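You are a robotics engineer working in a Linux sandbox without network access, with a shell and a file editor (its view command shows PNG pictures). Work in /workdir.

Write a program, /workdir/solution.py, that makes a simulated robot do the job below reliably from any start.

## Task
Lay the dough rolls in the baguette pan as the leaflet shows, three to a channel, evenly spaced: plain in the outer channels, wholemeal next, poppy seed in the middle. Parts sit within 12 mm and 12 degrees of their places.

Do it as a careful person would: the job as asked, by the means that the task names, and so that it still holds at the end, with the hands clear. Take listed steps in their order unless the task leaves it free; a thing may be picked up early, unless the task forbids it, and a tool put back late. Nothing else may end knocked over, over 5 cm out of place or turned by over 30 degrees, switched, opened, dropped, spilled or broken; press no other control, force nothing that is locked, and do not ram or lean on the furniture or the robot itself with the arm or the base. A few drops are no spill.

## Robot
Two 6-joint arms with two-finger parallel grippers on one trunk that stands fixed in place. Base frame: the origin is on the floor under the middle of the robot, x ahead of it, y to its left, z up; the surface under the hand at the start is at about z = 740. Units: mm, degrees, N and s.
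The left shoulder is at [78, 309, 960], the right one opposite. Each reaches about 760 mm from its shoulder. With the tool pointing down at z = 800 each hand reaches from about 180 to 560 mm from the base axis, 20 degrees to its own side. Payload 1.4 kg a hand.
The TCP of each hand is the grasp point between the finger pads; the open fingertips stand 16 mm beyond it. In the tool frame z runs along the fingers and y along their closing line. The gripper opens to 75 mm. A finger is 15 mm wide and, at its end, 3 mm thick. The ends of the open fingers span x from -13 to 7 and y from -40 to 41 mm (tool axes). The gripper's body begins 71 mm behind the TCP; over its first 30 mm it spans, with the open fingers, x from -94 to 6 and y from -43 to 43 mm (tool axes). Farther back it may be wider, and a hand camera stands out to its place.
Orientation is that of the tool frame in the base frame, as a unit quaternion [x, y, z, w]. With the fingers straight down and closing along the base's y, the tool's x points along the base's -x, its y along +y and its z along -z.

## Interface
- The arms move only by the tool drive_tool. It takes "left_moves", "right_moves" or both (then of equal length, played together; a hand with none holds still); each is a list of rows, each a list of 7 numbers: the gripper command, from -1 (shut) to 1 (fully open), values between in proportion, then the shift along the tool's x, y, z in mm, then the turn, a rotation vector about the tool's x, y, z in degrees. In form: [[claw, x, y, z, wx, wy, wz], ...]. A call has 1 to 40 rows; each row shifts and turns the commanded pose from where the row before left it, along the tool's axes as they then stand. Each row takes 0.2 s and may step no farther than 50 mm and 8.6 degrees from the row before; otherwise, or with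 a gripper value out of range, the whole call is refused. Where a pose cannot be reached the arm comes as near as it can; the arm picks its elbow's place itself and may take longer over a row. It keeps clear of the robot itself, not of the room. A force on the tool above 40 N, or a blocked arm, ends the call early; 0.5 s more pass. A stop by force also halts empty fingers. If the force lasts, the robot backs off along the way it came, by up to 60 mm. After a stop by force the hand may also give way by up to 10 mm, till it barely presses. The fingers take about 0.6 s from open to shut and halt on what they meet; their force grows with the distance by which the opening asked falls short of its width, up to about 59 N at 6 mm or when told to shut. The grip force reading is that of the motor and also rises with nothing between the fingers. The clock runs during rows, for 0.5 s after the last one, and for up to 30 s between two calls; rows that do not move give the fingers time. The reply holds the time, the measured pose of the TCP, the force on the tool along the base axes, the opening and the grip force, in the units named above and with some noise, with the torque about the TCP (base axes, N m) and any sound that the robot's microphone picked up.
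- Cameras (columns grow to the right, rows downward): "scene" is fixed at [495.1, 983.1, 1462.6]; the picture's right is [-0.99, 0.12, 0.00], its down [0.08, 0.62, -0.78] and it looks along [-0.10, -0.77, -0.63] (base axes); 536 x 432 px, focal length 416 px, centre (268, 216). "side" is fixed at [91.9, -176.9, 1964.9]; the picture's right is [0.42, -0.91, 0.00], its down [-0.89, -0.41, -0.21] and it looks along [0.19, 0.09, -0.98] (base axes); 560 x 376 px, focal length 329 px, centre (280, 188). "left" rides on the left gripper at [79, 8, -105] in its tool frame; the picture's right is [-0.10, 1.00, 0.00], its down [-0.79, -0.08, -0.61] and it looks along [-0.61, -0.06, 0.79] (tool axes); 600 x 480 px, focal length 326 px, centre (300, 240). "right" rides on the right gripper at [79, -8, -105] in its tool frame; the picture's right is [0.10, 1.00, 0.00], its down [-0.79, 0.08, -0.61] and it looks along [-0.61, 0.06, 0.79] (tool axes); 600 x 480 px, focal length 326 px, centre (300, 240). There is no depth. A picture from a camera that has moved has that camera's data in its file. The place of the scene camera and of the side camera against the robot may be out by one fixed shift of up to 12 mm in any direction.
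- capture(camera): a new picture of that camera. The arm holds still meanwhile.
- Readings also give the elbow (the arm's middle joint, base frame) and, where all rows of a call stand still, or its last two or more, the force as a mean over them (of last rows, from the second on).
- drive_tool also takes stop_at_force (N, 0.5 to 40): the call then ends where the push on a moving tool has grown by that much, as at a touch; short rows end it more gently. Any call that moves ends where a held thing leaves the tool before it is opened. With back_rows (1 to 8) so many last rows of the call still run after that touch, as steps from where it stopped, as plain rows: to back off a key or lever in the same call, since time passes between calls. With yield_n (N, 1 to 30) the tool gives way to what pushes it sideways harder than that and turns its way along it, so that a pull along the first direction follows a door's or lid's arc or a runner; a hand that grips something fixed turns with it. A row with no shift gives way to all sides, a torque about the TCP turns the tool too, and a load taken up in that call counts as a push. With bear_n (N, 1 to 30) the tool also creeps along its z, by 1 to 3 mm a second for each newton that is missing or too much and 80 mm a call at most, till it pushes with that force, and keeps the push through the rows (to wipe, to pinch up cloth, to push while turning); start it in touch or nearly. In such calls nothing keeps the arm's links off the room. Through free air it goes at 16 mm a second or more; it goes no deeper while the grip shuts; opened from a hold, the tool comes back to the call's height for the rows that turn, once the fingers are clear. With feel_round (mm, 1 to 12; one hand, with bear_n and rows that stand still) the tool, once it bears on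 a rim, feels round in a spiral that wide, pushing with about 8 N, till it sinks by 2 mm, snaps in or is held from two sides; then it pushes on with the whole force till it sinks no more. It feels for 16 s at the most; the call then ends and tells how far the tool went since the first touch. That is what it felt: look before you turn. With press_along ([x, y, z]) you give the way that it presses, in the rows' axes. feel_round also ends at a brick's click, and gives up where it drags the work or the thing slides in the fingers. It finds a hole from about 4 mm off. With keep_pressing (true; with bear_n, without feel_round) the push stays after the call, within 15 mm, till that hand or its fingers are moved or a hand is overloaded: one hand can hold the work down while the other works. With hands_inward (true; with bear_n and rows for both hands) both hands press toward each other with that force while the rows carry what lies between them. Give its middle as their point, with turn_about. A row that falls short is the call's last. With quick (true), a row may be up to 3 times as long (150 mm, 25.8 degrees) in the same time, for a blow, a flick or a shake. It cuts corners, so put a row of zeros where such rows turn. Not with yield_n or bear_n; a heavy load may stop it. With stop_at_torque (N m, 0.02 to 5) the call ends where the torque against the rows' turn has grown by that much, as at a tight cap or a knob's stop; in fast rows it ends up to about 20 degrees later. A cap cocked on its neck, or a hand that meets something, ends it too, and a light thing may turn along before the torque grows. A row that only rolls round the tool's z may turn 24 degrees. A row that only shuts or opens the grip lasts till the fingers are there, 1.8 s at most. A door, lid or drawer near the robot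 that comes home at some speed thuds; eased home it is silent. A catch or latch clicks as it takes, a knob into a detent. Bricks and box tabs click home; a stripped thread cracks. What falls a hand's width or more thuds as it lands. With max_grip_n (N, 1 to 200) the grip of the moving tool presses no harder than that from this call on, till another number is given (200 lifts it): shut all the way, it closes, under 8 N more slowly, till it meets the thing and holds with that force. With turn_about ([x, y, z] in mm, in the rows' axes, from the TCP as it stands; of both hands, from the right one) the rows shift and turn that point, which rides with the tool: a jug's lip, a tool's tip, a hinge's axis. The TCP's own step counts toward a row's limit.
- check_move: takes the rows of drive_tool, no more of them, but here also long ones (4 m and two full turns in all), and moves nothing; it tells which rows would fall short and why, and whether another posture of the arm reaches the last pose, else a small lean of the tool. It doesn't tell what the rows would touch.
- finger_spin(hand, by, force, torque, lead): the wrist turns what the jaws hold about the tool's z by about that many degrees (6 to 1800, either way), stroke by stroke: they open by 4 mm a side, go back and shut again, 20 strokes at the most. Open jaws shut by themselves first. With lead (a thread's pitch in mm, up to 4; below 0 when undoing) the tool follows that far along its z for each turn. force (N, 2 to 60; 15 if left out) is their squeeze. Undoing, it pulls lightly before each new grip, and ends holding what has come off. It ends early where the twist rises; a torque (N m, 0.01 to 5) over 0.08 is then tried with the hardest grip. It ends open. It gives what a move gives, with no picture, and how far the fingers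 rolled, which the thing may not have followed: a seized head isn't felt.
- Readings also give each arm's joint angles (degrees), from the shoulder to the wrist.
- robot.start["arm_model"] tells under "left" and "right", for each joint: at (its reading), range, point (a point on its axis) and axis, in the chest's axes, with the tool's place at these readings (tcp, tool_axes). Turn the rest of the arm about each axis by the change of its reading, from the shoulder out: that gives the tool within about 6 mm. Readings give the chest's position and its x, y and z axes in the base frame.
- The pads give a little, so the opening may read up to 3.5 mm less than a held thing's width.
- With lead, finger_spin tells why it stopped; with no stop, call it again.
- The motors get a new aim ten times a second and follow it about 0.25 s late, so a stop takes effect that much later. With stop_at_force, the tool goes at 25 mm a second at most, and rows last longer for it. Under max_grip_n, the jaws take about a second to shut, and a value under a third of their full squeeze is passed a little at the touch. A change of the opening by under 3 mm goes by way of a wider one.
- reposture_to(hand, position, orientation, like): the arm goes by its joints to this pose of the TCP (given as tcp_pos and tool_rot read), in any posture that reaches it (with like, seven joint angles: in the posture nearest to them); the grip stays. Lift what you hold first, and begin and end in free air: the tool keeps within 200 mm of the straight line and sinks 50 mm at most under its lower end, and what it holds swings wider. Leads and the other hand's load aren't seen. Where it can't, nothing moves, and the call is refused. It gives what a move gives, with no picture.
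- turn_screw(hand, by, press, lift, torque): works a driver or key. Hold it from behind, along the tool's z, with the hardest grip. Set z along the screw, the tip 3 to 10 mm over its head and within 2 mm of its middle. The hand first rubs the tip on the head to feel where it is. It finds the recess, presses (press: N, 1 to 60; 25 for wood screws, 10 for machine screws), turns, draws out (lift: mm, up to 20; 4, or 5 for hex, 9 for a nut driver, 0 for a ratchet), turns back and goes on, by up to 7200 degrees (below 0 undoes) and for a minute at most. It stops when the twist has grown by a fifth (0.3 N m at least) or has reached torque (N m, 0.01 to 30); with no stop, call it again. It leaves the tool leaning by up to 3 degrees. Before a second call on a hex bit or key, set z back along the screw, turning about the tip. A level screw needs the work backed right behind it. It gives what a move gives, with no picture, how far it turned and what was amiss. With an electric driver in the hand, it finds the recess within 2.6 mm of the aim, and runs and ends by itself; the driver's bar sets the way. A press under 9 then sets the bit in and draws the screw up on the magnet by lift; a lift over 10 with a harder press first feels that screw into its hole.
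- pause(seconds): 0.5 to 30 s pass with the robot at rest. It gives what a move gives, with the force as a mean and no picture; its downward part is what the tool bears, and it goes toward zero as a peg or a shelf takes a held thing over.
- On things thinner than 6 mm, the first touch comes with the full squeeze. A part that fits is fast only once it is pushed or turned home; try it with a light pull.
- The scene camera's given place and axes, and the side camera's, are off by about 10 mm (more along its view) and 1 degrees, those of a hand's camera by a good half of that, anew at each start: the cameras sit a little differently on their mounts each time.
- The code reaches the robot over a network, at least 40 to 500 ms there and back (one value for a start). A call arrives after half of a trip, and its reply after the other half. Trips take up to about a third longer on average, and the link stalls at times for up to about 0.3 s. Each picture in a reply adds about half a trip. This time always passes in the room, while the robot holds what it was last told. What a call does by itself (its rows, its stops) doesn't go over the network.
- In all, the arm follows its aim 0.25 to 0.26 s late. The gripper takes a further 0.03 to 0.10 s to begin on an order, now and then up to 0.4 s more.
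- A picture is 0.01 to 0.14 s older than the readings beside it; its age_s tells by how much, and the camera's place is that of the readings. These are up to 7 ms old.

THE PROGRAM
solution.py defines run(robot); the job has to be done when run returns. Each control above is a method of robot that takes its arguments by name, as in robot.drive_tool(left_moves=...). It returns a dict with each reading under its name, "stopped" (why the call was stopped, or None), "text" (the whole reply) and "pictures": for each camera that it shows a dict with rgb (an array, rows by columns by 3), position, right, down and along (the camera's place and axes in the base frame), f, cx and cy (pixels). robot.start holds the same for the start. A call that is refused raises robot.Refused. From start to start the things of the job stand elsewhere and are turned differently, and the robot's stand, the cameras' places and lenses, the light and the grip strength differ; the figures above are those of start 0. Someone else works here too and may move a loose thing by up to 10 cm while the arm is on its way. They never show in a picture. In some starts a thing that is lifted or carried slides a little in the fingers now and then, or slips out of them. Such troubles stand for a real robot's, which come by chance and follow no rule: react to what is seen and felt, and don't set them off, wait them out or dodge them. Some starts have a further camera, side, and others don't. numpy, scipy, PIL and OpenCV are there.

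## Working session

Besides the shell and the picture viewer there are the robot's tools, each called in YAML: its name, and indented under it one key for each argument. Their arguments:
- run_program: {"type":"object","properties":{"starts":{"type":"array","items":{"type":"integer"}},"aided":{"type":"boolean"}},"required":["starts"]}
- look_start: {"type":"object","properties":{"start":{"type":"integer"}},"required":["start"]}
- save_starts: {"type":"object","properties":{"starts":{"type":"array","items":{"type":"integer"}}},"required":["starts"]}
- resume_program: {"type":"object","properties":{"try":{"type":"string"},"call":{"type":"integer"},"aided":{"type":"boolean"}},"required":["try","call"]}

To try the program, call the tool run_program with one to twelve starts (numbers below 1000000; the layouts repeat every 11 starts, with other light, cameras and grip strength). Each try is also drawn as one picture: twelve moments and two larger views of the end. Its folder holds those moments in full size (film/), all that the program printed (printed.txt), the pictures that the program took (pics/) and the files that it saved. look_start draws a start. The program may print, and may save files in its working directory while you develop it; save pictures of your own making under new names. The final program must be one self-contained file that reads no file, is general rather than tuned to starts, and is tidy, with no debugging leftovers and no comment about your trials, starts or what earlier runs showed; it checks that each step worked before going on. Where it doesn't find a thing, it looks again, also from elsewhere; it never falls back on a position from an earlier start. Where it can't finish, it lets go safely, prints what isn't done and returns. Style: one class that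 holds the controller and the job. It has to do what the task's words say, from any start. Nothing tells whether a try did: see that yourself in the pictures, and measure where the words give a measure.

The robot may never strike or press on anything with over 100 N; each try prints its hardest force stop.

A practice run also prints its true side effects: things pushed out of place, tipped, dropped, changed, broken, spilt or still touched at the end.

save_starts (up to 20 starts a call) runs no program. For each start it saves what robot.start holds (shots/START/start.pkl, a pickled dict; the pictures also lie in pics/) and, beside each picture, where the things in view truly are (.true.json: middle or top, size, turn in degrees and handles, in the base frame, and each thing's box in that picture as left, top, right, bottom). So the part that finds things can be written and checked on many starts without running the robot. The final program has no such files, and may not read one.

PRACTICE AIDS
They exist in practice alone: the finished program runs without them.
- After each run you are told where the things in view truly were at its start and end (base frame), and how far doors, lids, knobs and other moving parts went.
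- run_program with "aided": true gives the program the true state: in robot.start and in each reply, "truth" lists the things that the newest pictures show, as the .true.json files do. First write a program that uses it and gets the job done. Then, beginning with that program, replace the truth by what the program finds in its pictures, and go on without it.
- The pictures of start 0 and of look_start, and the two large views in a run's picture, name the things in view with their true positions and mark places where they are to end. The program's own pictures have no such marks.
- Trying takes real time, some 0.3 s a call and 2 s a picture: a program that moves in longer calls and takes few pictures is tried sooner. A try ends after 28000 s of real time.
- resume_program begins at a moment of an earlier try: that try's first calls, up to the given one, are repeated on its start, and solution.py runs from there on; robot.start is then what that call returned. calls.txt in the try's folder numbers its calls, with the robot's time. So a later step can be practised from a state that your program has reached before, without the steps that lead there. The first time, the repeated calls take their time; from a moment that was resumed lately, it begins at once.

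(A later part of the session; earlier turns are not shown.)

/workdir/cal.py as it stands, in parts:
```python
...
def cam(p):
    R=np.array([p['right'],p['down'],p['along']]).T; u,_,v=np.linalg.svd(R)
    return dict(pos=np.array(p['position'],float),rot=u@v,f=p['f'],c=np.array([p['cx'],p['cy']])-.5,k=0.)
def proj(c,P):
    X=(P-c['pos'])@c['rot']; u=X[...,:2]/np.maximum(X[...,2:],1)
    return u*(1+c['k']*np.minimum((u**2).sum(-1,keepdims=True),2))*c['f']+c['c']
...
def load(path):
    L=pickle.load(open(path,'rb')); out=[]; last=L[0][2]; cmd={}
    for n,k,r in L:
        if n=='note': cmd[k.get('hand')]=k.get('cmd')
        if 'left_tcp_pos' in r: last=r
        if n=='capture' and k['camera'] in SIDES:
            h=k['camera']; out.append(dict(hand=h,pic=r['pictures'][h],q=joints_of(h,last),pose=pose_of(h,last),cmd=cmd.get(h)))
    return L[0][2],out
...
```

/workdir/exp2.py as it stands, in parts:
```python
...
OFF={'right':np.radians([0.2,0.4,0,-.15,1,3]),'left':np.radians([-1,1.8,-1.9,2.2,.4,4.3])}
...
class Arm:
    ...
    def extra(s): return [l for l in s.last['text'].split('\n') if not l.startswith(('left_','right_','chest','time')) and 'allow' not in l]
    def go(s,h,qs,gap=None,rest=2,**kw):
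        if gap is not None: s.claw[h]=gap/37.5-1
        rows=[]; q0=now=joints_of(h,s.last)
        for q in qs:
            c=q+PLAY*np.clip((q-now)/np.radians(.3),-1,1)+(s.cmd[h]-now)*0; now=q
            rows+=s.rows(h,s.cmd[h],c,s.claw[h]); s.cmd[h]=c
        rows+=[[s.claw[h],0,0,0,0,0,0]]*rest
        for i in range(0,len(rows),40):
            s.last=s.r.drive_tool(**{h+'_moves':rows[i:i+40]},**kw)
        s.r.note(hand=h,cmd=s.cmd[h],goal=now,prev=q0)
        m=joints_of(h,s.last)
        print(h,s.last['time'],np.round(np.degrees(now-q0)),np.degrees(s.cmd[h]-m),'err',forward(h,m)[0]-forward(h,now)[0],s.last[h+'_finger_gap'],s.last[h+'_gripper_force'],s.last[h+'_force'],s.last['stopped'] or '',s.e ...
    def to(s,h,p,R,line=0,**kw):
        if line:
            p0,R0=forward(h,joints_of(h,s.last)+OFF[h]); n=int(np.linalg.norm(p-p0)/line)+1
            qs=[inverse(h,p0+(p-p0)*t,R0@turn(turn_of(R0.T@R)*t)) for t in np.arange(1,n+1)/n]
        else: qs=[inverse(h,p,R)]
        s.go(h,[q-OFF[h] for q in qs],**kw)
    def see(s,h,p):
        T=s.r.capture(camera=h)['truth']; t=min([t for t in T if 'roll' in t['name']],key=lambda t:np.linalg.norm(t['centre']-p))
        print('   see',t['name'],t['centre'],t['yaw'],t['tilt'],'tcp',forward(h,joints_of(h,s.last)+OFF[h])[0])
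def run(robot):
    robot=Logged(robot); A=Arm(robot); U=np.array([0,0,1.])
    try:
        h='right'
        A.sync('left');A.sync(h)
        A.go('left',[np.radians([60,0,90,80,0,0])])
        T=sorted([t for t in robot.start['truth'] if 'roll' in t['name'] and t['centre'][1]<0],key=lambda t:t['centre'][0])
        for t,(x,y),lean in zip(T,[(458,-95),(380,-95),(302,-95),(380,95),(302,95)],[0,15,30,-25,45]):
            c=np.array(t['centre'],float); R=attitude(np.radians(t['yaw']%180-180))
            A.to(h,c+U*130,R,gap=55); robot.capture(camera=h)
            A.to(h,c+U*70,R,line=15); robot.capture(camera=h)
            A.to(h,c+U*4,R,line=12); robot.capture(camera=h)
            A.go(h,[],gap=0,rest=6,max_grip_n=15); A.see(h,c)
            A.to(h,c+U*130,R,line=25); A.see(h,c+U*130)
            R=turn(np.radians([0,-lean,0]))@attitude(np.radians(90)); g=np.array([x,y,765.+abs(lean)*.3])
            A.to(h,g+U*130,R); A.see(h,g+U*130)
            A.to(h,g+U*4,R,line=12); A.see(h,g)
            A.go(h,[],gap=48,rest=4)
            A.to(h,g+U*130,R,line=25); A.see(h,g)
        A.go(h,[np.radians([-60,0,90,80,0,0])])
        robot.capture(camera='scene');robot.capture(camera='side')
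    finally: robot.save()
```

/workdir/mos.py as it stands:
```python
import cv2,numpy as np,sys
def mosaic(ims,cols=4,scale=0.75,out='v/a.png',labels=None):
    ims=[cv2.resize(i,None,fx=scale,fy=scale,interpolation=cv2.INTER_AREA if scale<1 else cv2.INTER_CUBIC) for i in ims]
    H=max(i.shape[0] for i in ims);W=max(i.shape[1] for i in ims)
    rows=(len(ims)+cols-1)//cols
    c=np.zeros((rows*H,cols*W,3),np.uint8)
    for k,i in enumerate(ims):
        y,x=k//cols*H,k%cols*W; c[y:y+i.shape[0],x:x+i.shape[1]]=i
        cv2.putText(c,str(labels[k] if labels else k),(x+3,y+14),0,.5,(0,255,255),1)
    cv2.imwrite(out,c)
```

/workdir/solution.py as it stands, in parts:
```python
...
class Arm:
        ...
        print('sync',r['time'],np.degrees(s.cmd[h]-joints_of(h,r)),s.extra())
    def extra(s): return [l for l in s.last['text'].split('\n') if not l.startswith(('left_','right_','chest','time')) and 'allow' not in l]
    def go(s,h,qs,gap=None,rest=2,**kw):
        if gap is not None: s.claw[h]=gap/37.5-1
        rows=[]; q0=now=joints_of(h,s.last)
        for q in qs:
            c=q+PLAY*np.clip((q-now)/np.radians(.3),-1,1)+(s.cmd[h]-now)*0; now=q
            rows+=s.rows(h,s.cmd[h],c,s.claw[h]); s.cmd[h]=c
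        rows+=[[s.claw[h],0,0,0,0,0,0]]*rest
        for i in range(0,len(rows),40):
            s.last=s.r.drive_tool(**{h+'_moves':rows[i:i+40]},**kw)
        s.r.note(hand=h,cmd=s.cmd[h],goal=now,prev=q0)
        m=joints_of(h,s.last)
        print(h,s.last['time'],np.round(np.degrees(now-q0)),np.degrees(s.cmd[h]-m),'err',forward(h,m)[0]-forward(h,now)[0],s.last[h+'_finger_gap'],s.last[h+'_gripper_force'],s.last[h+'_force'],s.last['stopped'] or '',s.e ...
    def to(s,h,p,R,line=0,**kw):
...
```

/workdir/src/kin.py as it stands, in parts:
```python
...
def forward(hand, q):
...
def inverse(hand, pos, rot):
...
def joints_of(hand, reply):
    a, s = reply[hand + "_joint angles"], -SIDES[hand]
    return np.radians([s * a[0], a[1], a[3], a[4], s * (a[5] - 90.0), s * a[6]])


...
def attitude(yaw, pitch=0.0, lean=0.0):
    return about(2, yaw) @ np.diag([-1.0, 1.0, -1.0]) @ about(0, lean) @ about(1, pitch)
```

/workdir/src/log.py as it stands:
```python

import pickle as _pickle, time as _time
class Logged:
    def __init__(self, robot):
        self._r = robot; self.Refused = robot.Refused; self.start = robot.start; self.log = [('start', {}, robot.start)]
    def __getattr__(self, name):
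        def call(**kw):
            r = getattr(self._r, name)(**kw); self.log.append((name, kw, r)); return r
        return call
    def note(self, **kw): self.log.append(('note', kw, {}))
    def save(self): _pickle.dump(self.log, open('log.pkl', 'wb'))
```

```bash
cd /workdir; head -38 runs/006_start7/printed.txt | cut -c1-150; python3 -c "
import pickle
from mos import *
L=pickle.load(open('runs/006_start7/log.pkl','rb'))
P=[list(r['pictures'].values())[0]['rgb'][...,::-1] for n,k,r in L if n=='capture']
print(len(P))
I=[8,9,10,11,12,13,14,15,5,6,7,23]
mosaic([P[i] for i in I],labels=I,scale=.66)
"
```

```text
sync 0.9 [0. 0. 0. 0. 0. 0.] []
sync 2.0 [0. 0. 0. 0. 0. 0.] []
left 4.8 [ 22.  -5.  -4.  -1.   0. -37.] [ 0.1 -1.1 -1.2 -0.6  0.4 -1. ] err [-0.2  3.2 -2.1] 74.8 0.1 [0.3, 0.0, -2.6]  
right 8.3 [-67. -33.  51. -18.  -0.  18.] [-0.4 -0.4  0.8 -1.2 -0.8  0.8] err [-0.3 -1.1  0.5] 55.0 0.1 [3.8, -1.3, 1.0]  
right 11.1 [ -0.   8.   9. -16.  -0.   0.] [-0.1  0.9  0.6 -0.9 -0.6  0.3] err [-1.  -1.1 -1.6] 55.0 0.0 [0.2, 0.4, 2.1]  
right 14.1 [ -0.  14.   6. -20.  -0.   0.] [ 0.1  0.9  0.7 -1.  -0.6  0.6] err [-1.4 -1.4 -0.9] 55.0 0.0 [-0.5, -1.3, 1.4]  
right 18.1 [0. 0. 0. 0. 0. 0.] [ 0.1  0.8  0.6 -0.7 -0.6  0.6] err [ 0.1 -0.1 -0.6] 33.1 13.9 [-0.7, -0.8, 4.3]  
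   see wholemeal dough roll [230.0, -367.0, 767.0] -87.0 1 tcp [ 227.7 -368.4  769.5]
right 21.1 [  0. -21. -16.  38.  -0.   0.] [-0.2 -0.9 -1.   1.1 -0.6  0.2] err [-2.3  0.6 -0.6] 33.1 12.9 [0.7, -0.1, -3.9]  
   see wholemeal dough roll [228.0, -366.0, 893.0] -87.0 1 tcp [ 226.7 -366.4  896.4]
right 27.3 [  65.   60.  -79.   18.   -0. -112.] [ 0.1  1.2 -1.1  0.9  0.4 -0.7] err [-3.8  1.6  1.3] 32.2 16.0 [-6.8, -4.4, -2.1]  
   see wholemeal dough roll [455.0, -96.0, 893.0] 89.0 7 tcp [454.2 -93.4 896.3]
right 31.2 [ -0.   8.  16. -24.   1.   0.] [-0.2  1.2  0.6 -0.7  0.8 -0.1] err [-0.1  3.9  0.4] 32.2 15.7 [-0.6, 0.2, 1.2]  
   see wholemeal dough roll [459.0, -93.0, 767.0] 89.0 6 tcp [457.9 -91.1 769.4]
right 33.6 [0. 0. 0. 0. 0. 0.] [-0.3  2.   0.5 -1.4  0.2 -0.2] err [-0.3 -1.3  6.2] 47.6 0.1 [-1.4, -1.0, 4.5]  
right 36.1 [ -0.  -6. -16.  23.   0.  -0.] [-0.1 -1.7 -0.9  0.7  0.1  0.1] err [-3.7 -1.4 -7.1] 48.1 0.0 [-0.6, 0.3, -2.6]  
   see wholemeal dough roll [459.0, -93.0, 761.0] 89.0 8 tcp [454.3 -96.4 888. ]
right 42.3 [-57. -50.  69. -21.   0. 119.] [-0.6 -0.9  0.6 -0.6 -0.6  0.6] err [ 1.3 -1.3 -1.7] 55.3 0.1 [4.7, -1.0, 0.6]  
right 44.9 [ -0.   7.   8. -14.  -1.  -0.] [-0.2  0.8  0.5 -0.5 -0.7  0. ] err [ 0.6 -1.4 -2.3] 55.3 0.1 [0.1, -0.5, 1.9]  
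right 47.9 [ -0.  12.   5. -16.  -0.   0.] [-0.1  0.9  0.6 -0.6 -0.6  0.2] err [ 0.1 -1.2 -1.5] 55.3 0.1 [0.2, -0.4, 2.6]  
right 51.9 [0. 0. 0. 0. 0. 0.] [-0.   0.7  0.3 -0.4 -0.6  0.2] err [-2.   0.5 -1.5] 33.3 12.9 [0.1, -0.2, 1.2]  
   see plain dough roll [289.0, -361.0, 767.0] -86.0 1 tcp [ 286.  -362.7  768.1]
right 54.9 [ -0. -19. -15.  33.  -1.   0.] [-0.3 -0.9 -1.4  1.  -0.6 -0.1] err [-4.1  1.7 -1.8] 33.3 12.5 [-0.1, 0.2, -3.9]  
   see plain dough roll [285.0, -360.0, 894.0] -86.0 2 tcp [ 283.9 -360.3  895.2]
right 61.1 [  66.   22.  -26.   -8.    9. -111.] [ 0.2  0.9 -1.7 -0.6  1.2 -0.6] err [-2.5  2.2 -3.8] 33.3 12.5 [-3.2, -4.1, -0.9]  
   see plain dough roll [378.0, -97.0, 894.0] 90.0 16 tcp [377.5 -92.8 895.7]
right 65.1 [ -0.  14.  11. -25.   1.   0.] [-0.3  1.3  0.1 -0.5  0.8 -0.2] err [-3.3  2.2 -1.3] 33.3 12.7 [0.6, 0.3, 1.0]  
   see plain dough roll [378.0, -96.0, 771.0] 90.0 16 tcp [376.7 -92.8 772.2]
right 67.4 [0. 0. 0. 0. 0. 0.] [-0.3  1.3  0.2  0.1 -0.3 -0. ] err [ 4.4 -0.3  1.8] 46.9 0.0 [-1.5, -0.1, 6.3]  
right 69.9 [ -0. -13. -13.  27.  -0.  -0.] [-0.1 -1.5 -1.2  1.3 -0.3  0.3] err [-1.4 -1.9 -4.4] 48.2 0.1 [-0.1, -0.2, -1.4]  
   see plain dough roll [382.0, -96.0, 761.0] 86.0 2 tcp [378.6 -96.9 895.2]
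right 76.1 [-61. -12.  14.   9. -10. 119.] [-0.7 -1.1  0.6  1.  -0.8  0.5] err [-3.2  2.  -2.2] 55.3 0.1 [4.6, -0.5, 0.3]  
right 78.7 [ -0.   6.   8. -14.  -0.  -0.] [-0.4  1.   0.6 -0.5 -0.5 -0.3] err [ 2.1 -0.6 -1. ] 55.3 0.0 [0.7, 0.4, 1.2]  
right 81.6 [ -0.  10.   5. -14.  -0.  -0.] [-0.2  1.2  0.5 -0.6 -0.5 -0.1] err [ 0.9 -0.7 -0.4] 55.3 0.0 [1.0, 0.3, 2.4]  
right 85.8 [0. 0. 0. 0. 0. 0.] [-0.2  1.2  0.4 -0.6 -0.5 -0. ] err [-0.8  0.2 -0.3] 33.1 11.6 [0.3, 0.0, 4.0]  
   see plain dough roll [348.0, -355.0, 767.0] -89.0 0 tcp [ 346.1 -355.5  770.4]
right 88.8 [ -0. -15. -13.  29.  -0.   0.] [-0.4 -1.4 -1.   0.7 -0.4 -0.2] err [-3.5  2.2 -2.6] 33.1 11.9 [-0.1, 0.6, -2.6]  
   see plain dough roll [343.0, -354.0, 890.0] -89.0 2 tcp [ 342.5 -352.8  894.4]
29
```

View /workdir/v/a.png

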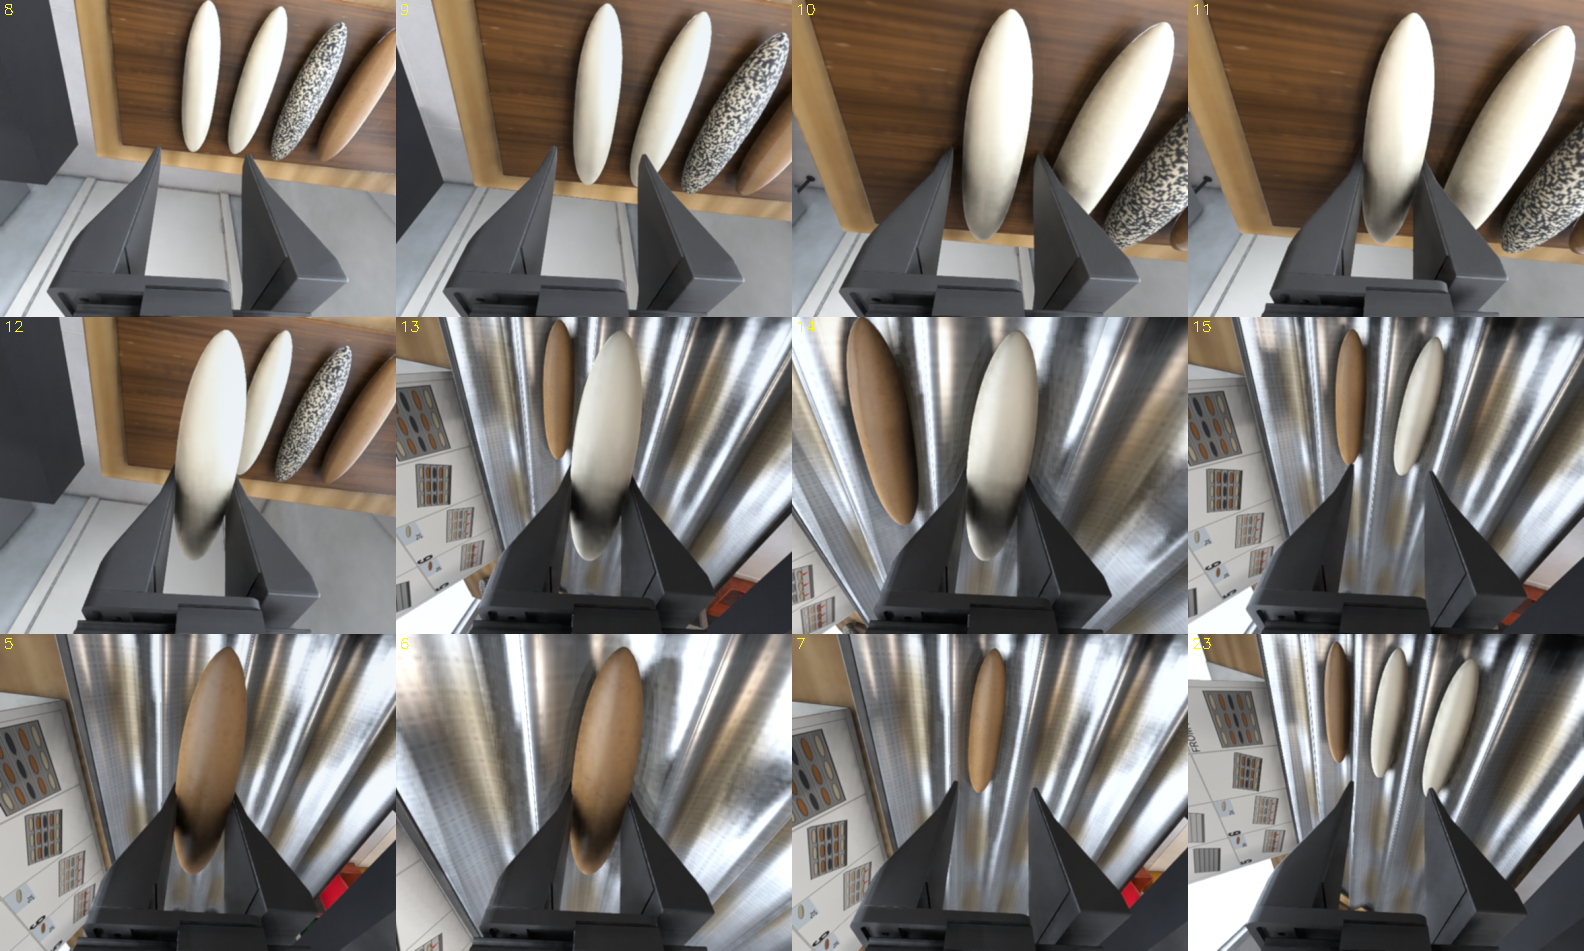

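```bash
cd /workdir; cat > t_top.py <<'EOF'
from cal import *
from mos import mosaic
import json,glob
def top(c,rgb,x0,x1,y0,y1,z,s):
    X,Y=np.meshgrid(np.arange(x1,x0,-s),np.arange(y1,y0,-s),indexing='ij')
    p=proj(c,np.stack([X,Y,X*0+z],-1)).astype(np.float32)
    return cv2.remap(rgb,p[...,0],p[...,1],cv2.INTER_CUBIC)
if __name__=='__main__':
  ims=[]
  for s in range(11):
    d=pickle.load(open(f'shots/{s}/start.pkl','rb')); p=d['pictures']['side' if s!=9 else 'scene']
    im=top(cam(p),p['rgb'],520,900,-640,720,750,1.6)[...,::-1]; im=np.clip((im/255.)**.75*290,0,255).astype(np.uint8).copy()
    for sg in(1,-1):
        for r in(600,700): cv2.circle(im,(int((720-300*sg)/1.6),int((900-60)/1.6)),int(r/1.6),(0,255,0),1)
    ims.append(im)
  d=pickle.load(open('shots/9/start.pkl','rb'));a=d['pictures']['side']['rgb'][0:236,300:560,::-1];b=pickle.load(open('shots/4/start.pkl','rb'))['pictures']['scene']['rgb'][0:118,260:400,::-1];b=cv2.resize(b,None,fx=2,fy=2,interpolation=cv2.INTER_CUBIC)
  ims.append(np.clip((np.hstack([a,b])/255.)**.6*290,0,255).astype(np.uint8))
  mosaic(ims,cols=2,scale=1)
EOF
python3 t_top.py
```

```text
(no output)
```

View /workdir/v/a.png

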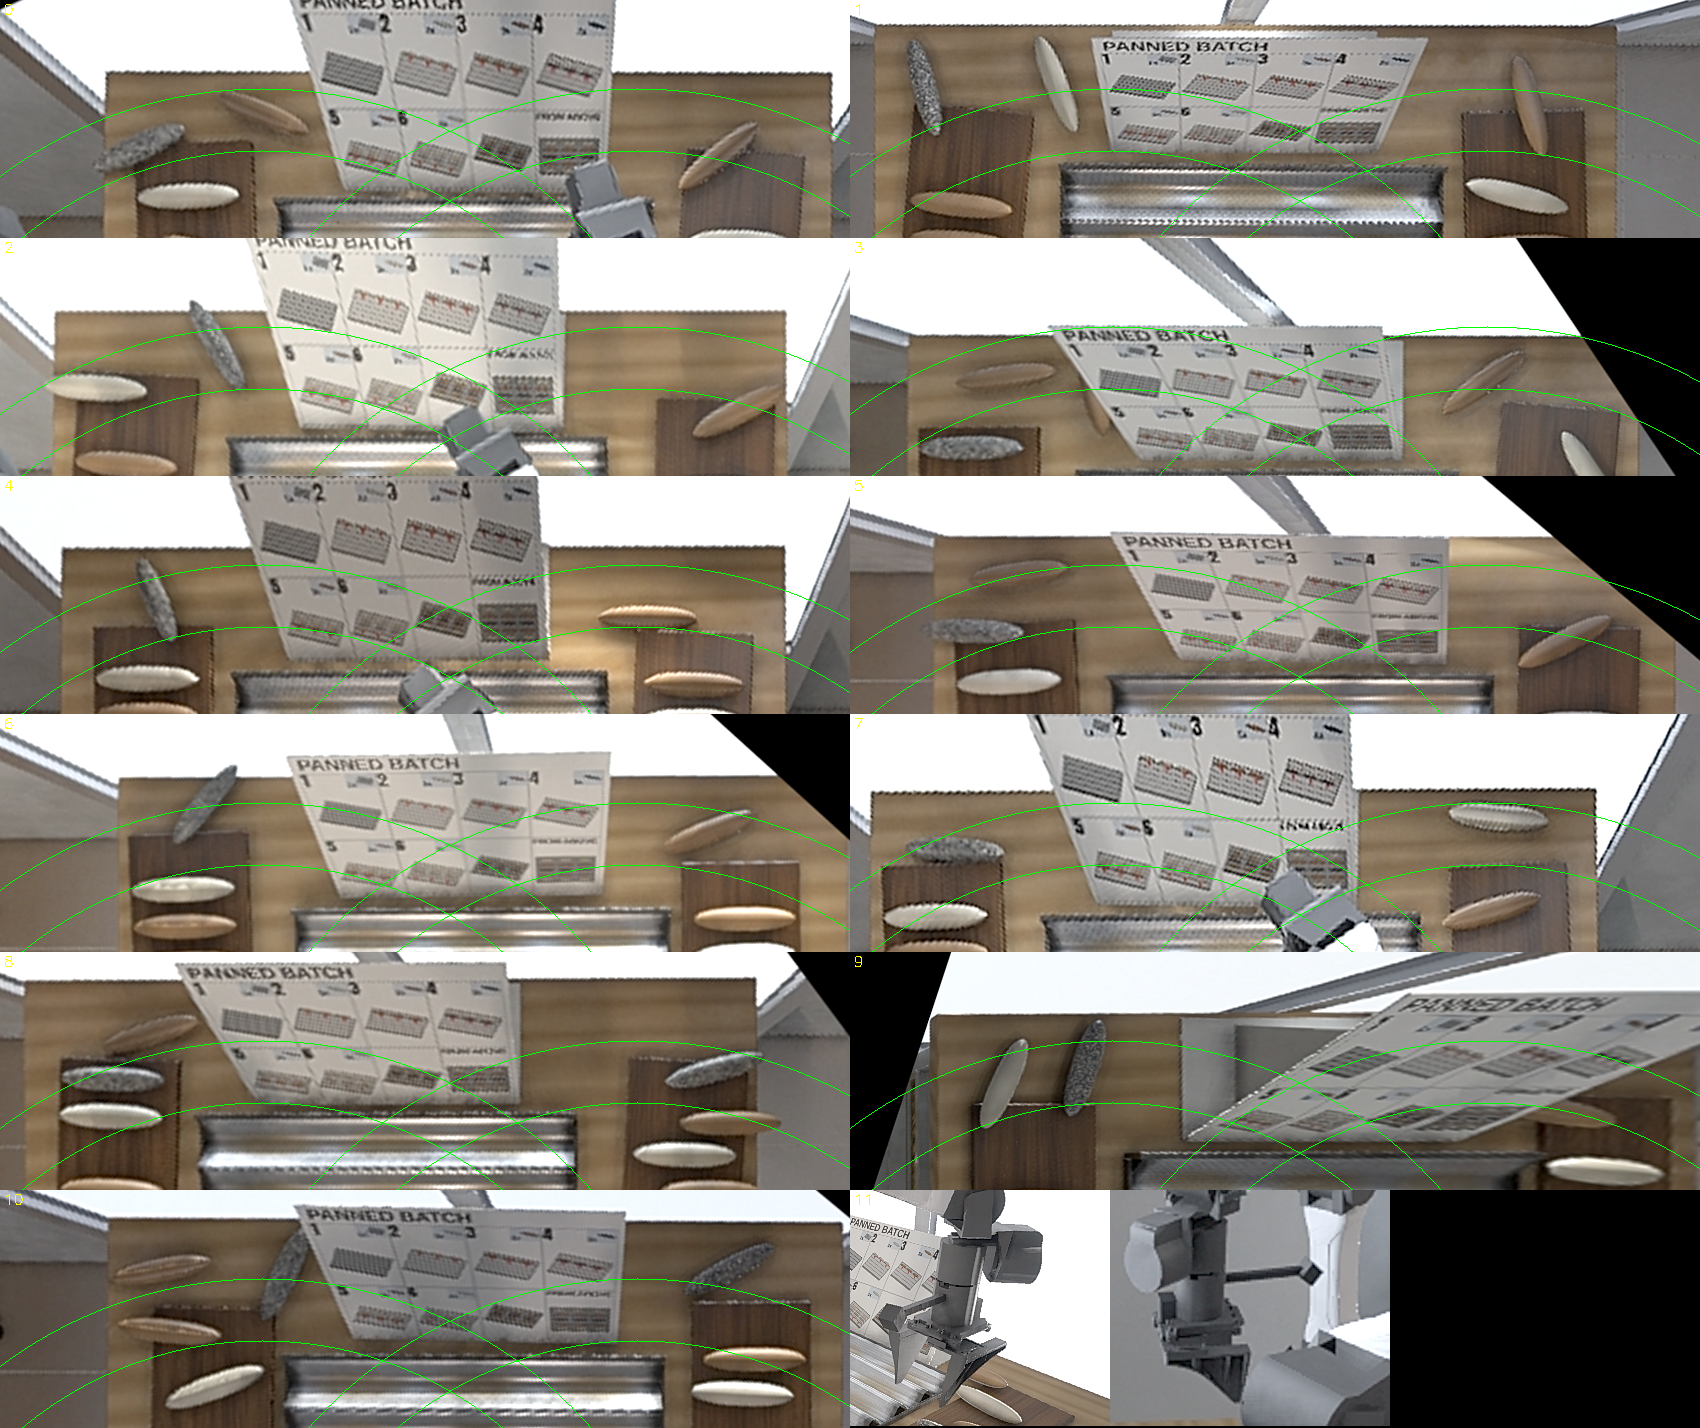

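```bash
cd /workdir; python3 - <<'EOF'
s=open('exp2.py').read()
s=s[:s.index('def run(robot)')].replace("        print(h,s.last['time']","        if s.last['stopped'] or s.extra(): print(h,s.last['time']").replace("        print('   see',t['name'],t['centre'],t['yaw'],t['tilt'],'tcp',forward(h,joints_of(h,s.last)+OFF[h])[0])","        return t")
open('exparm.py','w').write(s)
EOF
cat > exp3.py <<'EOF'
def run(robot):
    robot=Logged(robot); A=Arm(robot); U=np.array([0,0,1.])
    try:
        h='right'
        A.go('left',[np.radians([60,0,90,80,0,0])])
        T=sorted([t for t in robot.start['truth'] if 'roll' in t['name'] and t['centre'][1]<0],key=lambda t:t['centre'][0])
        for t,(x,y) in zip([T[0],T[1],T[3],T[4]],[(458,-95),(380,-95),(302,-95),(224,-95)]):
            c=np.array(t['centre'],float); R=attitude(np.radians(t['yaw']%180-180))
            A.to(h,c+U*100,R,gap=55); A.to(h,c+U*4,R,line=12); A.go(h,[],gap=0,rest=6,max_grip_n=15); A.to(h,c+U*100,R,line=25)
            R=attitude(np.radians(90)); g=np.array([x,y,766.])
            A.to(h,g+U*100,R); A.to(h,g,R,line=12); A.go(h,[],gap=44,rest=4); A.to(h,g+U*100,R,line=25); t=A.see(h,g); print('pan',g,t['centre'],t['yaw'],t['tilt'])
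        t=T[2]
        def pose(c,yaw,b,back=0):
            b=np.radians(b); R=attitude(np.radians(yaw%180-180),0,b); hh=2+16*np.cos(b)+26*abs(np.sin(b))
            return np.array([c[0],c[1],765.])-R[:,2]*((hh-13)/np.cos(b)+back),R
        def f(t): return (t['tilt'],t['centre'],t['yaw'])
        for step in [20,30,40,50,40,50,30,60,30,40,50,60,40,30,50,60,20,40]:
            c=np.array(t['centre'],float); t0=t
            for b in (-60,-45,-25,0,25,45,60):
                p,R=pose(c,t['yaw'],0); R=attitude(np.radians(t['yaw']%180-180),np.radians(-0),np.radians(b)); p=c-R[:,2]*(70 if abs(b)<50 else 90)-R[:,0]*10
                if inverse(h,p,R) is not None: A.to(h,p,R,gap=75); A.see(h,c)
            A.to(h,c+U*90,attitude(np.radians(t['yaw']%180-180)))
            A.to(h,*pose(c,t['yaw'],-step/2,50),gap=46); A.to(h,*pose(c,t['yaw'],-step/2),line=10); t1=A.see(h,c)
            A.go(h,[],gap=0,rest=6,max_grip_n=15); t2=A.see(h,c); gap=A.last[h+'_finger_gap']
            p,R=pose(c,t['yaw'],-step/2); A.to(h,p+U*40,R,line=20)
            g=np.array([330,-360,767.]); p,R=pose(g,90,step/2); A.to(h,p+U*40,R); A.to(h,p,R,line=10); t3=A.see(h,g)
            A.go(h,[],gap=46,rest=4); A.to(h,*pose(g,90,step/2,60),line=20); t=A.see(h,g)
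            print(step,'was',t0['tilt'],'open',t1['tilt'],'gripped',t2['tilt'],gap,'down',f(t3),'rest',f(t))
    finally: robot.save()
EOF
cat src/kin.py src/log.py exparm.py exp3.py > solution.py
```

```text
(no output)
```

run_program:
  starts: [7]
  aided: true

```text
start 7: the program crashed; ended at 289 s after 148 calls; force stops 2, the hardest at 40 N; side effects: none; picture: runs/007_start7/film.png
truly, at the start (base frame, mm): five channel baguette pan middle [380.0, 95.0, 757.0], turned -90.0 degrees; plain dough roll middle [235.0, 545.0, 767.0], turned -86.0 degrees; poppy seed dough roll middle [294.0, 546.0, 767.0], turned -89.0 degrees; wholemeal dough roll middle [352.0, 553.0, 767.0], turned -86.0 degrees; plain dough roll middle [411.0, 558.0, 767.0], turned -86.0 degrees; wholemeal dough roll middle [469.0, 552.0, 767.0], turned -88.0 degrees; wholemeal dough roll middle [528.0, 560.0, 767.0], turned -89.0 degrees; plain dough roll middle [586.0, 562.0, 767.0], turned -88.0 degrees; poppy seed dough roll middle [699.0, 538.0, 756.0], turned 86.0 degrees; wholemeal dough roll middle [229.0, -367.0, 767.0], turned -87.0 degrees; plain dough roll middle [288.0, -362.0, 767.0], turned -86.0 degrees; plain dough roll middle [346.0, -355.0, 767.0], turned -89.0 degrees; poppy seed dough roll middle [405.0, -357.0, 767.0], turned -90.0 degrees; wholemeal dough roll middle [463.0, -350.0, 767.0], turned -88.0 degrees; plain dough roll middle [747.0, -332.0, 752.0], turned -95.0 degrees; wholemeal dough roll middle [590.0, -317.0, 767.0], turned 105.0 degrees
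truly, at the end (base frame, mm): five channel baguette pan middle [380.0, 95.0, 757.0], turned -90.0 degrees; plain dough roll middle [235.0, 545.0, 767.0], turned -86.0 degrees; poppy seed dough roll middle [294.0, 546.0, 767.0], turned -89.0 degrees; wholemeal dough roll middle [352.0, 553.0, 767.0], turned -86.0 degrees; plain dough roll middle [411.0, 558.0, 767.0], turned -86.0 degrees; wholemeal dough roll middle [469.0, 552.0, 767.0], turned -88.0 degrees; wholemeal dough roll middle [528.0, 560.0, 767.0], turned -89.0 degrees; plain dough roll middle [586.0, 562.0, 767.0], turned -88.0 degrees; poppy seed dough roll middle [699.0, 538.0, 756.0], turned 86.0 degrees; wholemeal dough roll middle [459.0, -93.0, 761.0], turned 89.0 degrees; plain dough roll middle [381.0, -96.0, 761.0], turned 89.0 degrees; plain dough roll middle [269.0, -349.0, 768.0], turned -110.0 degrees; poppy seed dough roll middle [303.0, -99.0, 761.0], turned 89.0 degrees; wholemeal dough roll middle [225.0, -105.0, 761.0], turned 88.0 degrees; plain dough roll middle [747.0, -332.0, 752.0], turned -95.0 degrees; wholemeal dough roll middle [590.0, -317.0, 767.0], turned 105.0 degrees
'right hand out of reach, approached as far as the arm can: row 2 (row 2: joint 4 at its end (1 is at the shoulder); short by 14.0 mm and 7.0 degrees)', 'stops so far: 4, the hardest at 40 N']
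right 276.9 [  7. -42.  27. -40.  -5.  -5.] [  7.4 -13.7  13.5 -35.4  -4.1  -4.2] err [-76.    4.1  39.5] 74.9 0.0 [2.8, -0.8, 0.2]  ['stops so far: 4, the hardest at 40 N']
right 278.6 [ -2. -36.  44. -65. -13. -11.] [  3.1 -12.3  27.5 -55.8 -11.4  -6. ] err [-78.4   9.   66.3] 54.1 0.0 [2.1, -0.5, 0.7]  ["right hand out of reach, approached as far as the arm can: row 4 (row 4: the arm would meet the robot's body; short by 12.0 mm and 6.0 degrees)", 'stops so far: 4, the hardest at 40 N']
right 280.6 [  6.  13.  29. -81. -10.  -3.] [  7.2   0.2  40.1 -99.1 -12.5  -8.8] err [-113.3   16.3  144.9] 51.4 0.1 [-1.1, 2.5, -1.5]  ['right hand out of reach, approached as far as the arm can: row 3 (row 3: joint 4 at its end (1 is at the shoulder); short by 5.0 mm and 2.0 degrees)', 'stops so far: 4, the hardest at 40 N']
right 285.8 [0. 0. 0. 0. 0. 0.] [  7.2   0.1  40.2 -99.1 -12.6  -8.8] err [ 0.2 -0.5 -0. ] 0.2 13.3 [-1.1, 1.9, -0.8]  ['stops so far: 4, the hardest at 40 N']
right 287.4 [  7. -16.  35. -78. -12.  -9.] [  7.2 -15.7  35.8 -79.1 -12.8  -9.3] err [-113.4   15.3  104.3] 0.2 13.0 [-1.7, 2.0, -0.2]  ['right hand out of reach, approached as far as the arm can: row 1 (row 1: joint 4 at its end (1 is at the shoulder); short by 9.0 mm and 7.0 degrees)', 'stops so far: 4, the hardest at 40 N']
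right 288.6 [ 21.  38. -31. -18.   2.  -6.] [ 21.7  23.7 -27.4 -20.    2.3  -7.2] err [-172.2   16.4   86. ] 0.2 12.6 [-1.6, 2.1, -0.9]  ['right hand out of reach, approached as far as the arm can: row 2 (row 2: joint 4 at its end (1 is at the shoulder); short by 6.0 mm and 4.0 degrees)', 'stops so far: 4, the hardest at 40 N']
Traceback (most recent call last):
  File "solution.py", line 142, in run
    g=np.array([330,-360,767.]); p,R=pose(g,90,step/2); A.to(h,p+U*40,R); A.to(h,p,R,line=10); t3=A.see(h,g)
                                                                          ~~~~^^^^^^^^^^^^^^^
  File "solution.py", line 113, in to
    s.go(h,[q-OFF[h] for q in qs],**kw)
            ~^~~~~~~
TypeError: unsupported operand type(s) for -: 'NoneType' and 'float'
```

```bash
cd /workdir; head -14 runs/007_start7/printed.txt | cut -c1-330
```

```text
pan [458. -95. 766.] [459.0, -93.0, 761.0] 89.0 8
pan [380. -95. 766.] [381.0, -96.0, 761.0] 89.0 12
pan [302. -95. 766.] [303.0, -99.0, 761.0] 89.0 9
right 107.6 [0. 0. 0. 0. 0. 0.] [-0.2  2.5  1.  -3.3  0.3 -0.5] err [-0.4  1.1  4.8] 39.1 0.2 [0.0, -0.4, 0.5] stopped in row 1 (right hand): the force on the tool passed its limit at 40 N (the readings are from after the stop); the commanded pose is now the measured one ['stops so far: 1, the hardest at 40 N', 'stopped in row 1
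right 109.9 [ -0. -13.  -9.  21.   0.  -0.] [ 0.3 -0.4  1.4 -2.5  0.2 -0.3] err [-0.3 -2.  12.4] 44.5 0.1 [-0.9, 0.0, -2.0]  ['stops so far: 1, the hardest at 40 N']
pan [224. -95. 766.] [225.0, -105.0, 761.0] 88.0 6
right 116.1 [-87. -14.  34. -43. -13.  94.] [-0.6  2.4  1.8 -5.5 -1.2  0.2] err [-2.6  0.6 11.8] 74.9 0.1 [2.5, -0.7, -1.1]  ['stops so far: 1, the hardest at 40 N']
right 118.6 [ 10.  22. -29.  28.  12.   7.] [ 0.2  2.8 -0.5 -1.7  0.5  0.1] err [-5.6  3.5 11.3] 74.9 0.1 [-4.6, 0.8, 0.0]  ['stops so far: 1, the hardest at 40 N']
right 121.0 [  5.  29. -35.  29.   7.   6.] [ 0.2  2.5 -0.8 -0.9  0.7  0.4] err [-4.2  3.  13.1] 74.9 0.0 [-5.4, 1.2, 0.6]  ['stops so far: 1, the hardest at 40 N']
right 123.6 [ -4. -28.  34. -31.  -6.  -5.] [-0.6  0.6  1.9 -3.7 -0.9 -1.2] err [-0.5  0.3 11. ] 74.9 0.1 [3.7, 0.2, 0.2]  ['stops so far: 1, the hardest at 40 N']
right 125.3 [ -3.  -3.  17. -23.  -4.  -3.] [-0.5  0.6  1.9 -4.2 -0.9 -1. ] err [-1.3  0.1  9. ] 54.6 0.1 [4.3, -0.4, -0.7]  ['stops so far: 1, the hardest at 40 N']
right 128.3 [  0.  12.   3. -15.  -0.   0.] [ 0.3  3.1  0.8 -4.1 -0.4  0.2] err [-3.5 -0.7  9.3] 46.7 0.0 [-0.8, 0.3, 1.1]  ['stops so far: 1, the hardest at 40 N']
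right 131.9 [0. 0. 0. 0. 0. 0.] [ 0.3  3.1  0.8 -3.9 -0.2  0.1] err [1.  0.2 0.3] 31.2 12.3 [-0.9, -0.4, 3.6]  ['stops so far: 1, the hardest at 40 N']
right 133.9 [ 0. -5. -3.  8. -0. -0.] [ 0.3 -0.6 -0.6  0.9 -0.2 -0. ] err [ 0.2 -1.5  2.2] 21.2 0.0 [0.5, -0.4, 1.0] stopped in row 4 (right hand): the held thing left the tool; the commanded pose is now the measured one ['stops so far: 1, the hardest at 40 N', 'stopped in row 4 (right hand): the held thing left the tool; the co
```

```bash
cd /workdir; python3 - <<'EOF'
s=open('exparm.py').read()
s=s.replace("        s.r.note(hand=h,cmd=s.cmd[h],goal=now,prev=q0)\n","        s.r.note(hand=h,cmd=s.cmd[h],goal=now,prev=q0)\n        if s.last['stopped'] or 'out of reach' in s.last['text']: s.cmd[h]=joints_of(h,s.last)\n")
s=s.replace("and 'allow' not in l]","and 'allow' not in l and 'so far' not in l and not l.startswith('stopped')]")
open('exparm.py','w').write(s)
s=open('exp3.py').read()
a=s.index("            A.to(h,c+U*100,R,gap=55)"); b=s.index("        t=T[2]")
s=s[:a]+'''            A.to(h,c+U*100,R,gap=55); A.to(h,c+U*9,R,line=12); A.go(h,[],gap=0,rest=6,max_grip_n=15); A.to(h,c+U*100,R,line=25)
            R=attitude(np.radians(90)); g=np.array([x,y,772.])
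            for dx in ((0,) if x!=380 else (0,-3,3,-6,6,-10,10,-1.5,1.5,0)):
                A.to(h,g+U*60+[dx,0,0],R); A.to(h,g+[dx,0,0],R,line=12); t1=A.see(h,g); A.go(h,[],gap=42,rest=4); A.to(h,g+U*60,R,line=25); t=A.see(h,g); print('pan',g,dx,t1['centre'],t1['tilt'],'->',t['centre'],t['yaw'],t['tilt'])
                if x==380:
                    A.to(h,np.array(t['centre'])+U*9,R,line=12,gap=44); A.go(h,[],gap=0,rest=6,max_grip_n=15); A.to(h,g+U*60,R,line=25); t=A.see(h,g); print('   again',t['tilt'],A.last[h+'_finger_gap'])
            if x==380: A.to(h,g,R,line=12); A.go(h,[],gap=42,rest=4)
            A.to(h,g+U*100,R,line=25)
'''+s[b:]
s=s.replace("[(458,-95),(380,-95),(302,-95),(224,-95)]","[(458,-95),(380,-95),(302,-95),(302,95)]").replace("for b in (-60,-45,-25,0,25,45,60)","for b in (-30,0,30,50,65)").replace("g=np.array([330,-360,767.])","g=np.array([400,-360,767.])")
s=s.replace("                if inverse(h,p,R) is not None: A.to(h,p,R,gap=75); A.see(h,c)","                if inverse(h,p,R) is not None and p[0]>300: A.to(h,p,R,gap=75); A.see(h,c)")
open('exp3.py','w').write(s)
EOF
cat src/kin.py src/log.py exparm.py exp3.py > solution.py
```

```text
(no output)
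```

run_program:
  starts: [7]
  aided: true

```text
start 7: the program crashed; ended at 384 s after 209 calls; force stops 0; side effects: none; picture: runs/008_start7/film.png
truly, at the start (base frame, mm): five channel baguette pan middle [380.0, 95.0, 757.0], turned -90.0 degrees; plain dough roll middle [235.0, 545.0, 767.0], turned -86.0 degrees; poppy seed dough roll middle [294.0, 546.0, 767.0], turned -89.0 degrees; wholemeal dough roll middle [352.0, 553.0, 767.0], turned -86.0 degrees; plain dough roll middle [411.0, 558.0, 767.0], turned -86.0 degrees; wholemeal dough roll middle [469.0, 552.0, 767.0], turned -88.0 degrees; wholemeal dough roll middle [528.0, 560.0, 767.0], turned -89.0 degrees; plain dough roll middle [586.0, 562.0, 767.0], turned -88.0 degrees; poppy seed dough roll middle [699.0, 538.0, 756.0], turned 86.0 degrees; wholemeal dough roll middle [229.0, -367.0, 767.0], turned -87.0 degrees; plain dough roll middle [288.0, -362.0, 767.0], turned -86.0 degrees; plain dough roll middle [346.0, -355.0, 767.0], turned -89.0 degrees; poppy seed dough roll middle [405.0, -357.0, 767.0], turned -90.0 degrees; wholemeal dough roll middle [463.0, -350.0, 767.0], turned -88.0 degrees; plain dough roll middle [747.0, -332.0, 752.0], turned -95.0 degrees; wholemeal dough roll middle [590.0, -317.0, 767.0], turned 105.0 degrees
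truly, at the end (base frame, mm): five channel baguette pan middle [380.0, 95.0, 757.0], turned -90.0 degrees; plain dough roll middle [235.0, 545.0, 767.0], turned -86.0 degrees; poppy seed dough roll middle [294.0, 546.0, 767.0], turned -89.0 degrees; wholemeal dough roll middle [352.0, 553.0, 767.0], turned -86.0 degrees; plain dough roll middle [411.0, 558.0, 767.0], turned -86.0 degrees; wholemeal dough roll middle [469.0, 552.0, 767.0], turned -88.0 degrees; wholemeal dough roll middle [528.0, 560.0, 767.0], turned -89.0 degrees; plain dough roll middle [586.0, 562.0, 767.0], turned -88.0 degrees; poppy seed dough roll middle [699.0, 538.0, 756.0], turned 86.0 degrees; wholemeal dough roll middle [460.0, -93.0, 761.0], turned 87.0 degrees; plain dough roll middle [380.0, -94.0, 761.0], turned 92.0 degrees; plain dough roll middle [407.0, -358.0, 768.0], turned -90.0 degrees; poppy seed dough roll middle [304.0, -101.0, 761.0], turned 88.0 degrees; wholemeal dough roll middle [304.0, 91.0, 761.0], turned 89.0 degrees; plain dough roll middle [747.0, -332.0, 752.0], turned -95.0 degrees; wholemeal dough roll middle [590.0, -317.0, 767.0], turned 105.0 degrees
pan [458. -95. 772.] 0 [459.0, -93.0, 767.0] 0 -> [460.0, -93.0, 761.0] 87.0 4
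pan [380. -95. 772.] 0 [381.0, -94.0, 765.0] 1 -> [382.0, -94.0, 761.0] 86.0 1
   again 2 33.0
pan [380. -95. 772.] -3 [381.0, -95.0, 762.0] 1 -> [382.0, -95.0, 761.0] 86.0 5
   again 5 32.3
pan [380. -95. 772.] 3 [383.0, -95.0, 761.0] 4 -> [382.0, -95.0, 761.0] 86.0 2
   again 4 32.8
pan [380. -95. 772.] -6 [377.0, -95.0, 764.0] 2 -> [380.0, -96.0, 761.0] 88.0 15
   again 15 30.9
pan [380. -95. 772.] 6 [385.0, -94.0, 764.0] 15 -> [382.0, -94.0, 761.0] 87.0 3
   again 4 32.3
pan [380. -95. 772.] -10 [375.0, -96.0, 765.0] 2 -> [379.0, -96.0, 761.0] 89.0 20
   again 17 31.1
pan [380. -95. 772.] 10 [386.0, -97.0, 765.0] 17 -> [382.0, -97.0, 761.0] 83.0 7
   again 4 33.6
pan [380. -95. 772.] -1.5 [382.0, -95.0, 761.0] 5 -> [382.0, -95.0, 761.0] 85.0 4
   again 4 33.4
pan [380. -95. 772.] 1.5 [383.0, -95.0, 761.0] 4 -> [382.0, -95.0, 761.0] 85.0 6
   again 4 33.3
pan [380. -95. 772.] 0 [383.0, -94.0, 761.0] 4 -> [382.0, -94.0, 761.0] 85.0 6
right 208.8 [-0. -6. -5. 12.  0. -0.] [0. 0. 0. 0. 0. 0.] err [-2.8 -1.6 -2.5] 14.1 0.0 [0.1, -0.3, -0.2] stopped in row 5 (right hand): the held thing left the tool; the commanded pose is now the measured one 
   again 20 14.1
pan [302. -95. 772.] 0 [304.0, -102.0, 761.0] 1 -> [304.0, -101.0, 761.0] 88.0 2
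pan [302.  95. 772.] 0 [302.0, 90.0, 762.0] 2 -> [304.0, 91.0, 761.0] 89.0 3
20 was 1 open 1 gripped 1 34.0 down (21, [404.0, -359.0, 769.0], -90.0) rest (1, [399.0, -359.0, 767.0], -90.0)
30 was 1 open 1 gripped 1 34.4 down (4, [400.0, -359.0, 767.0], -94.0) rest (1, [402.0, -359.0, 767.0], -94.0)
40 was 1 open 1 gripped 1 34.0 down (40, [407.0, -358.0, 770.0], -90.0) rest (75, [418.0, -358.0, 767.0], -91.0)
Traceback (most recent call last):
  File "solution.py", line 149, in run
    A.go(h,[],gap=46,rest=4); A.to(h,*pose(g,90,step/2,60),line=20); t=A.see(h,g)
                              ~~~~^^^^^^^^^^^^^^^^^^^^^^^^^^^^^^^^^
  File "solution.py", line 114, in to
    s.go(h,[q-OFF[h] for q in qs],**kw)
            ~^~~~~~~
TypeError: unsupported operand type(s) for -: 'NoneType' and 'float'
```

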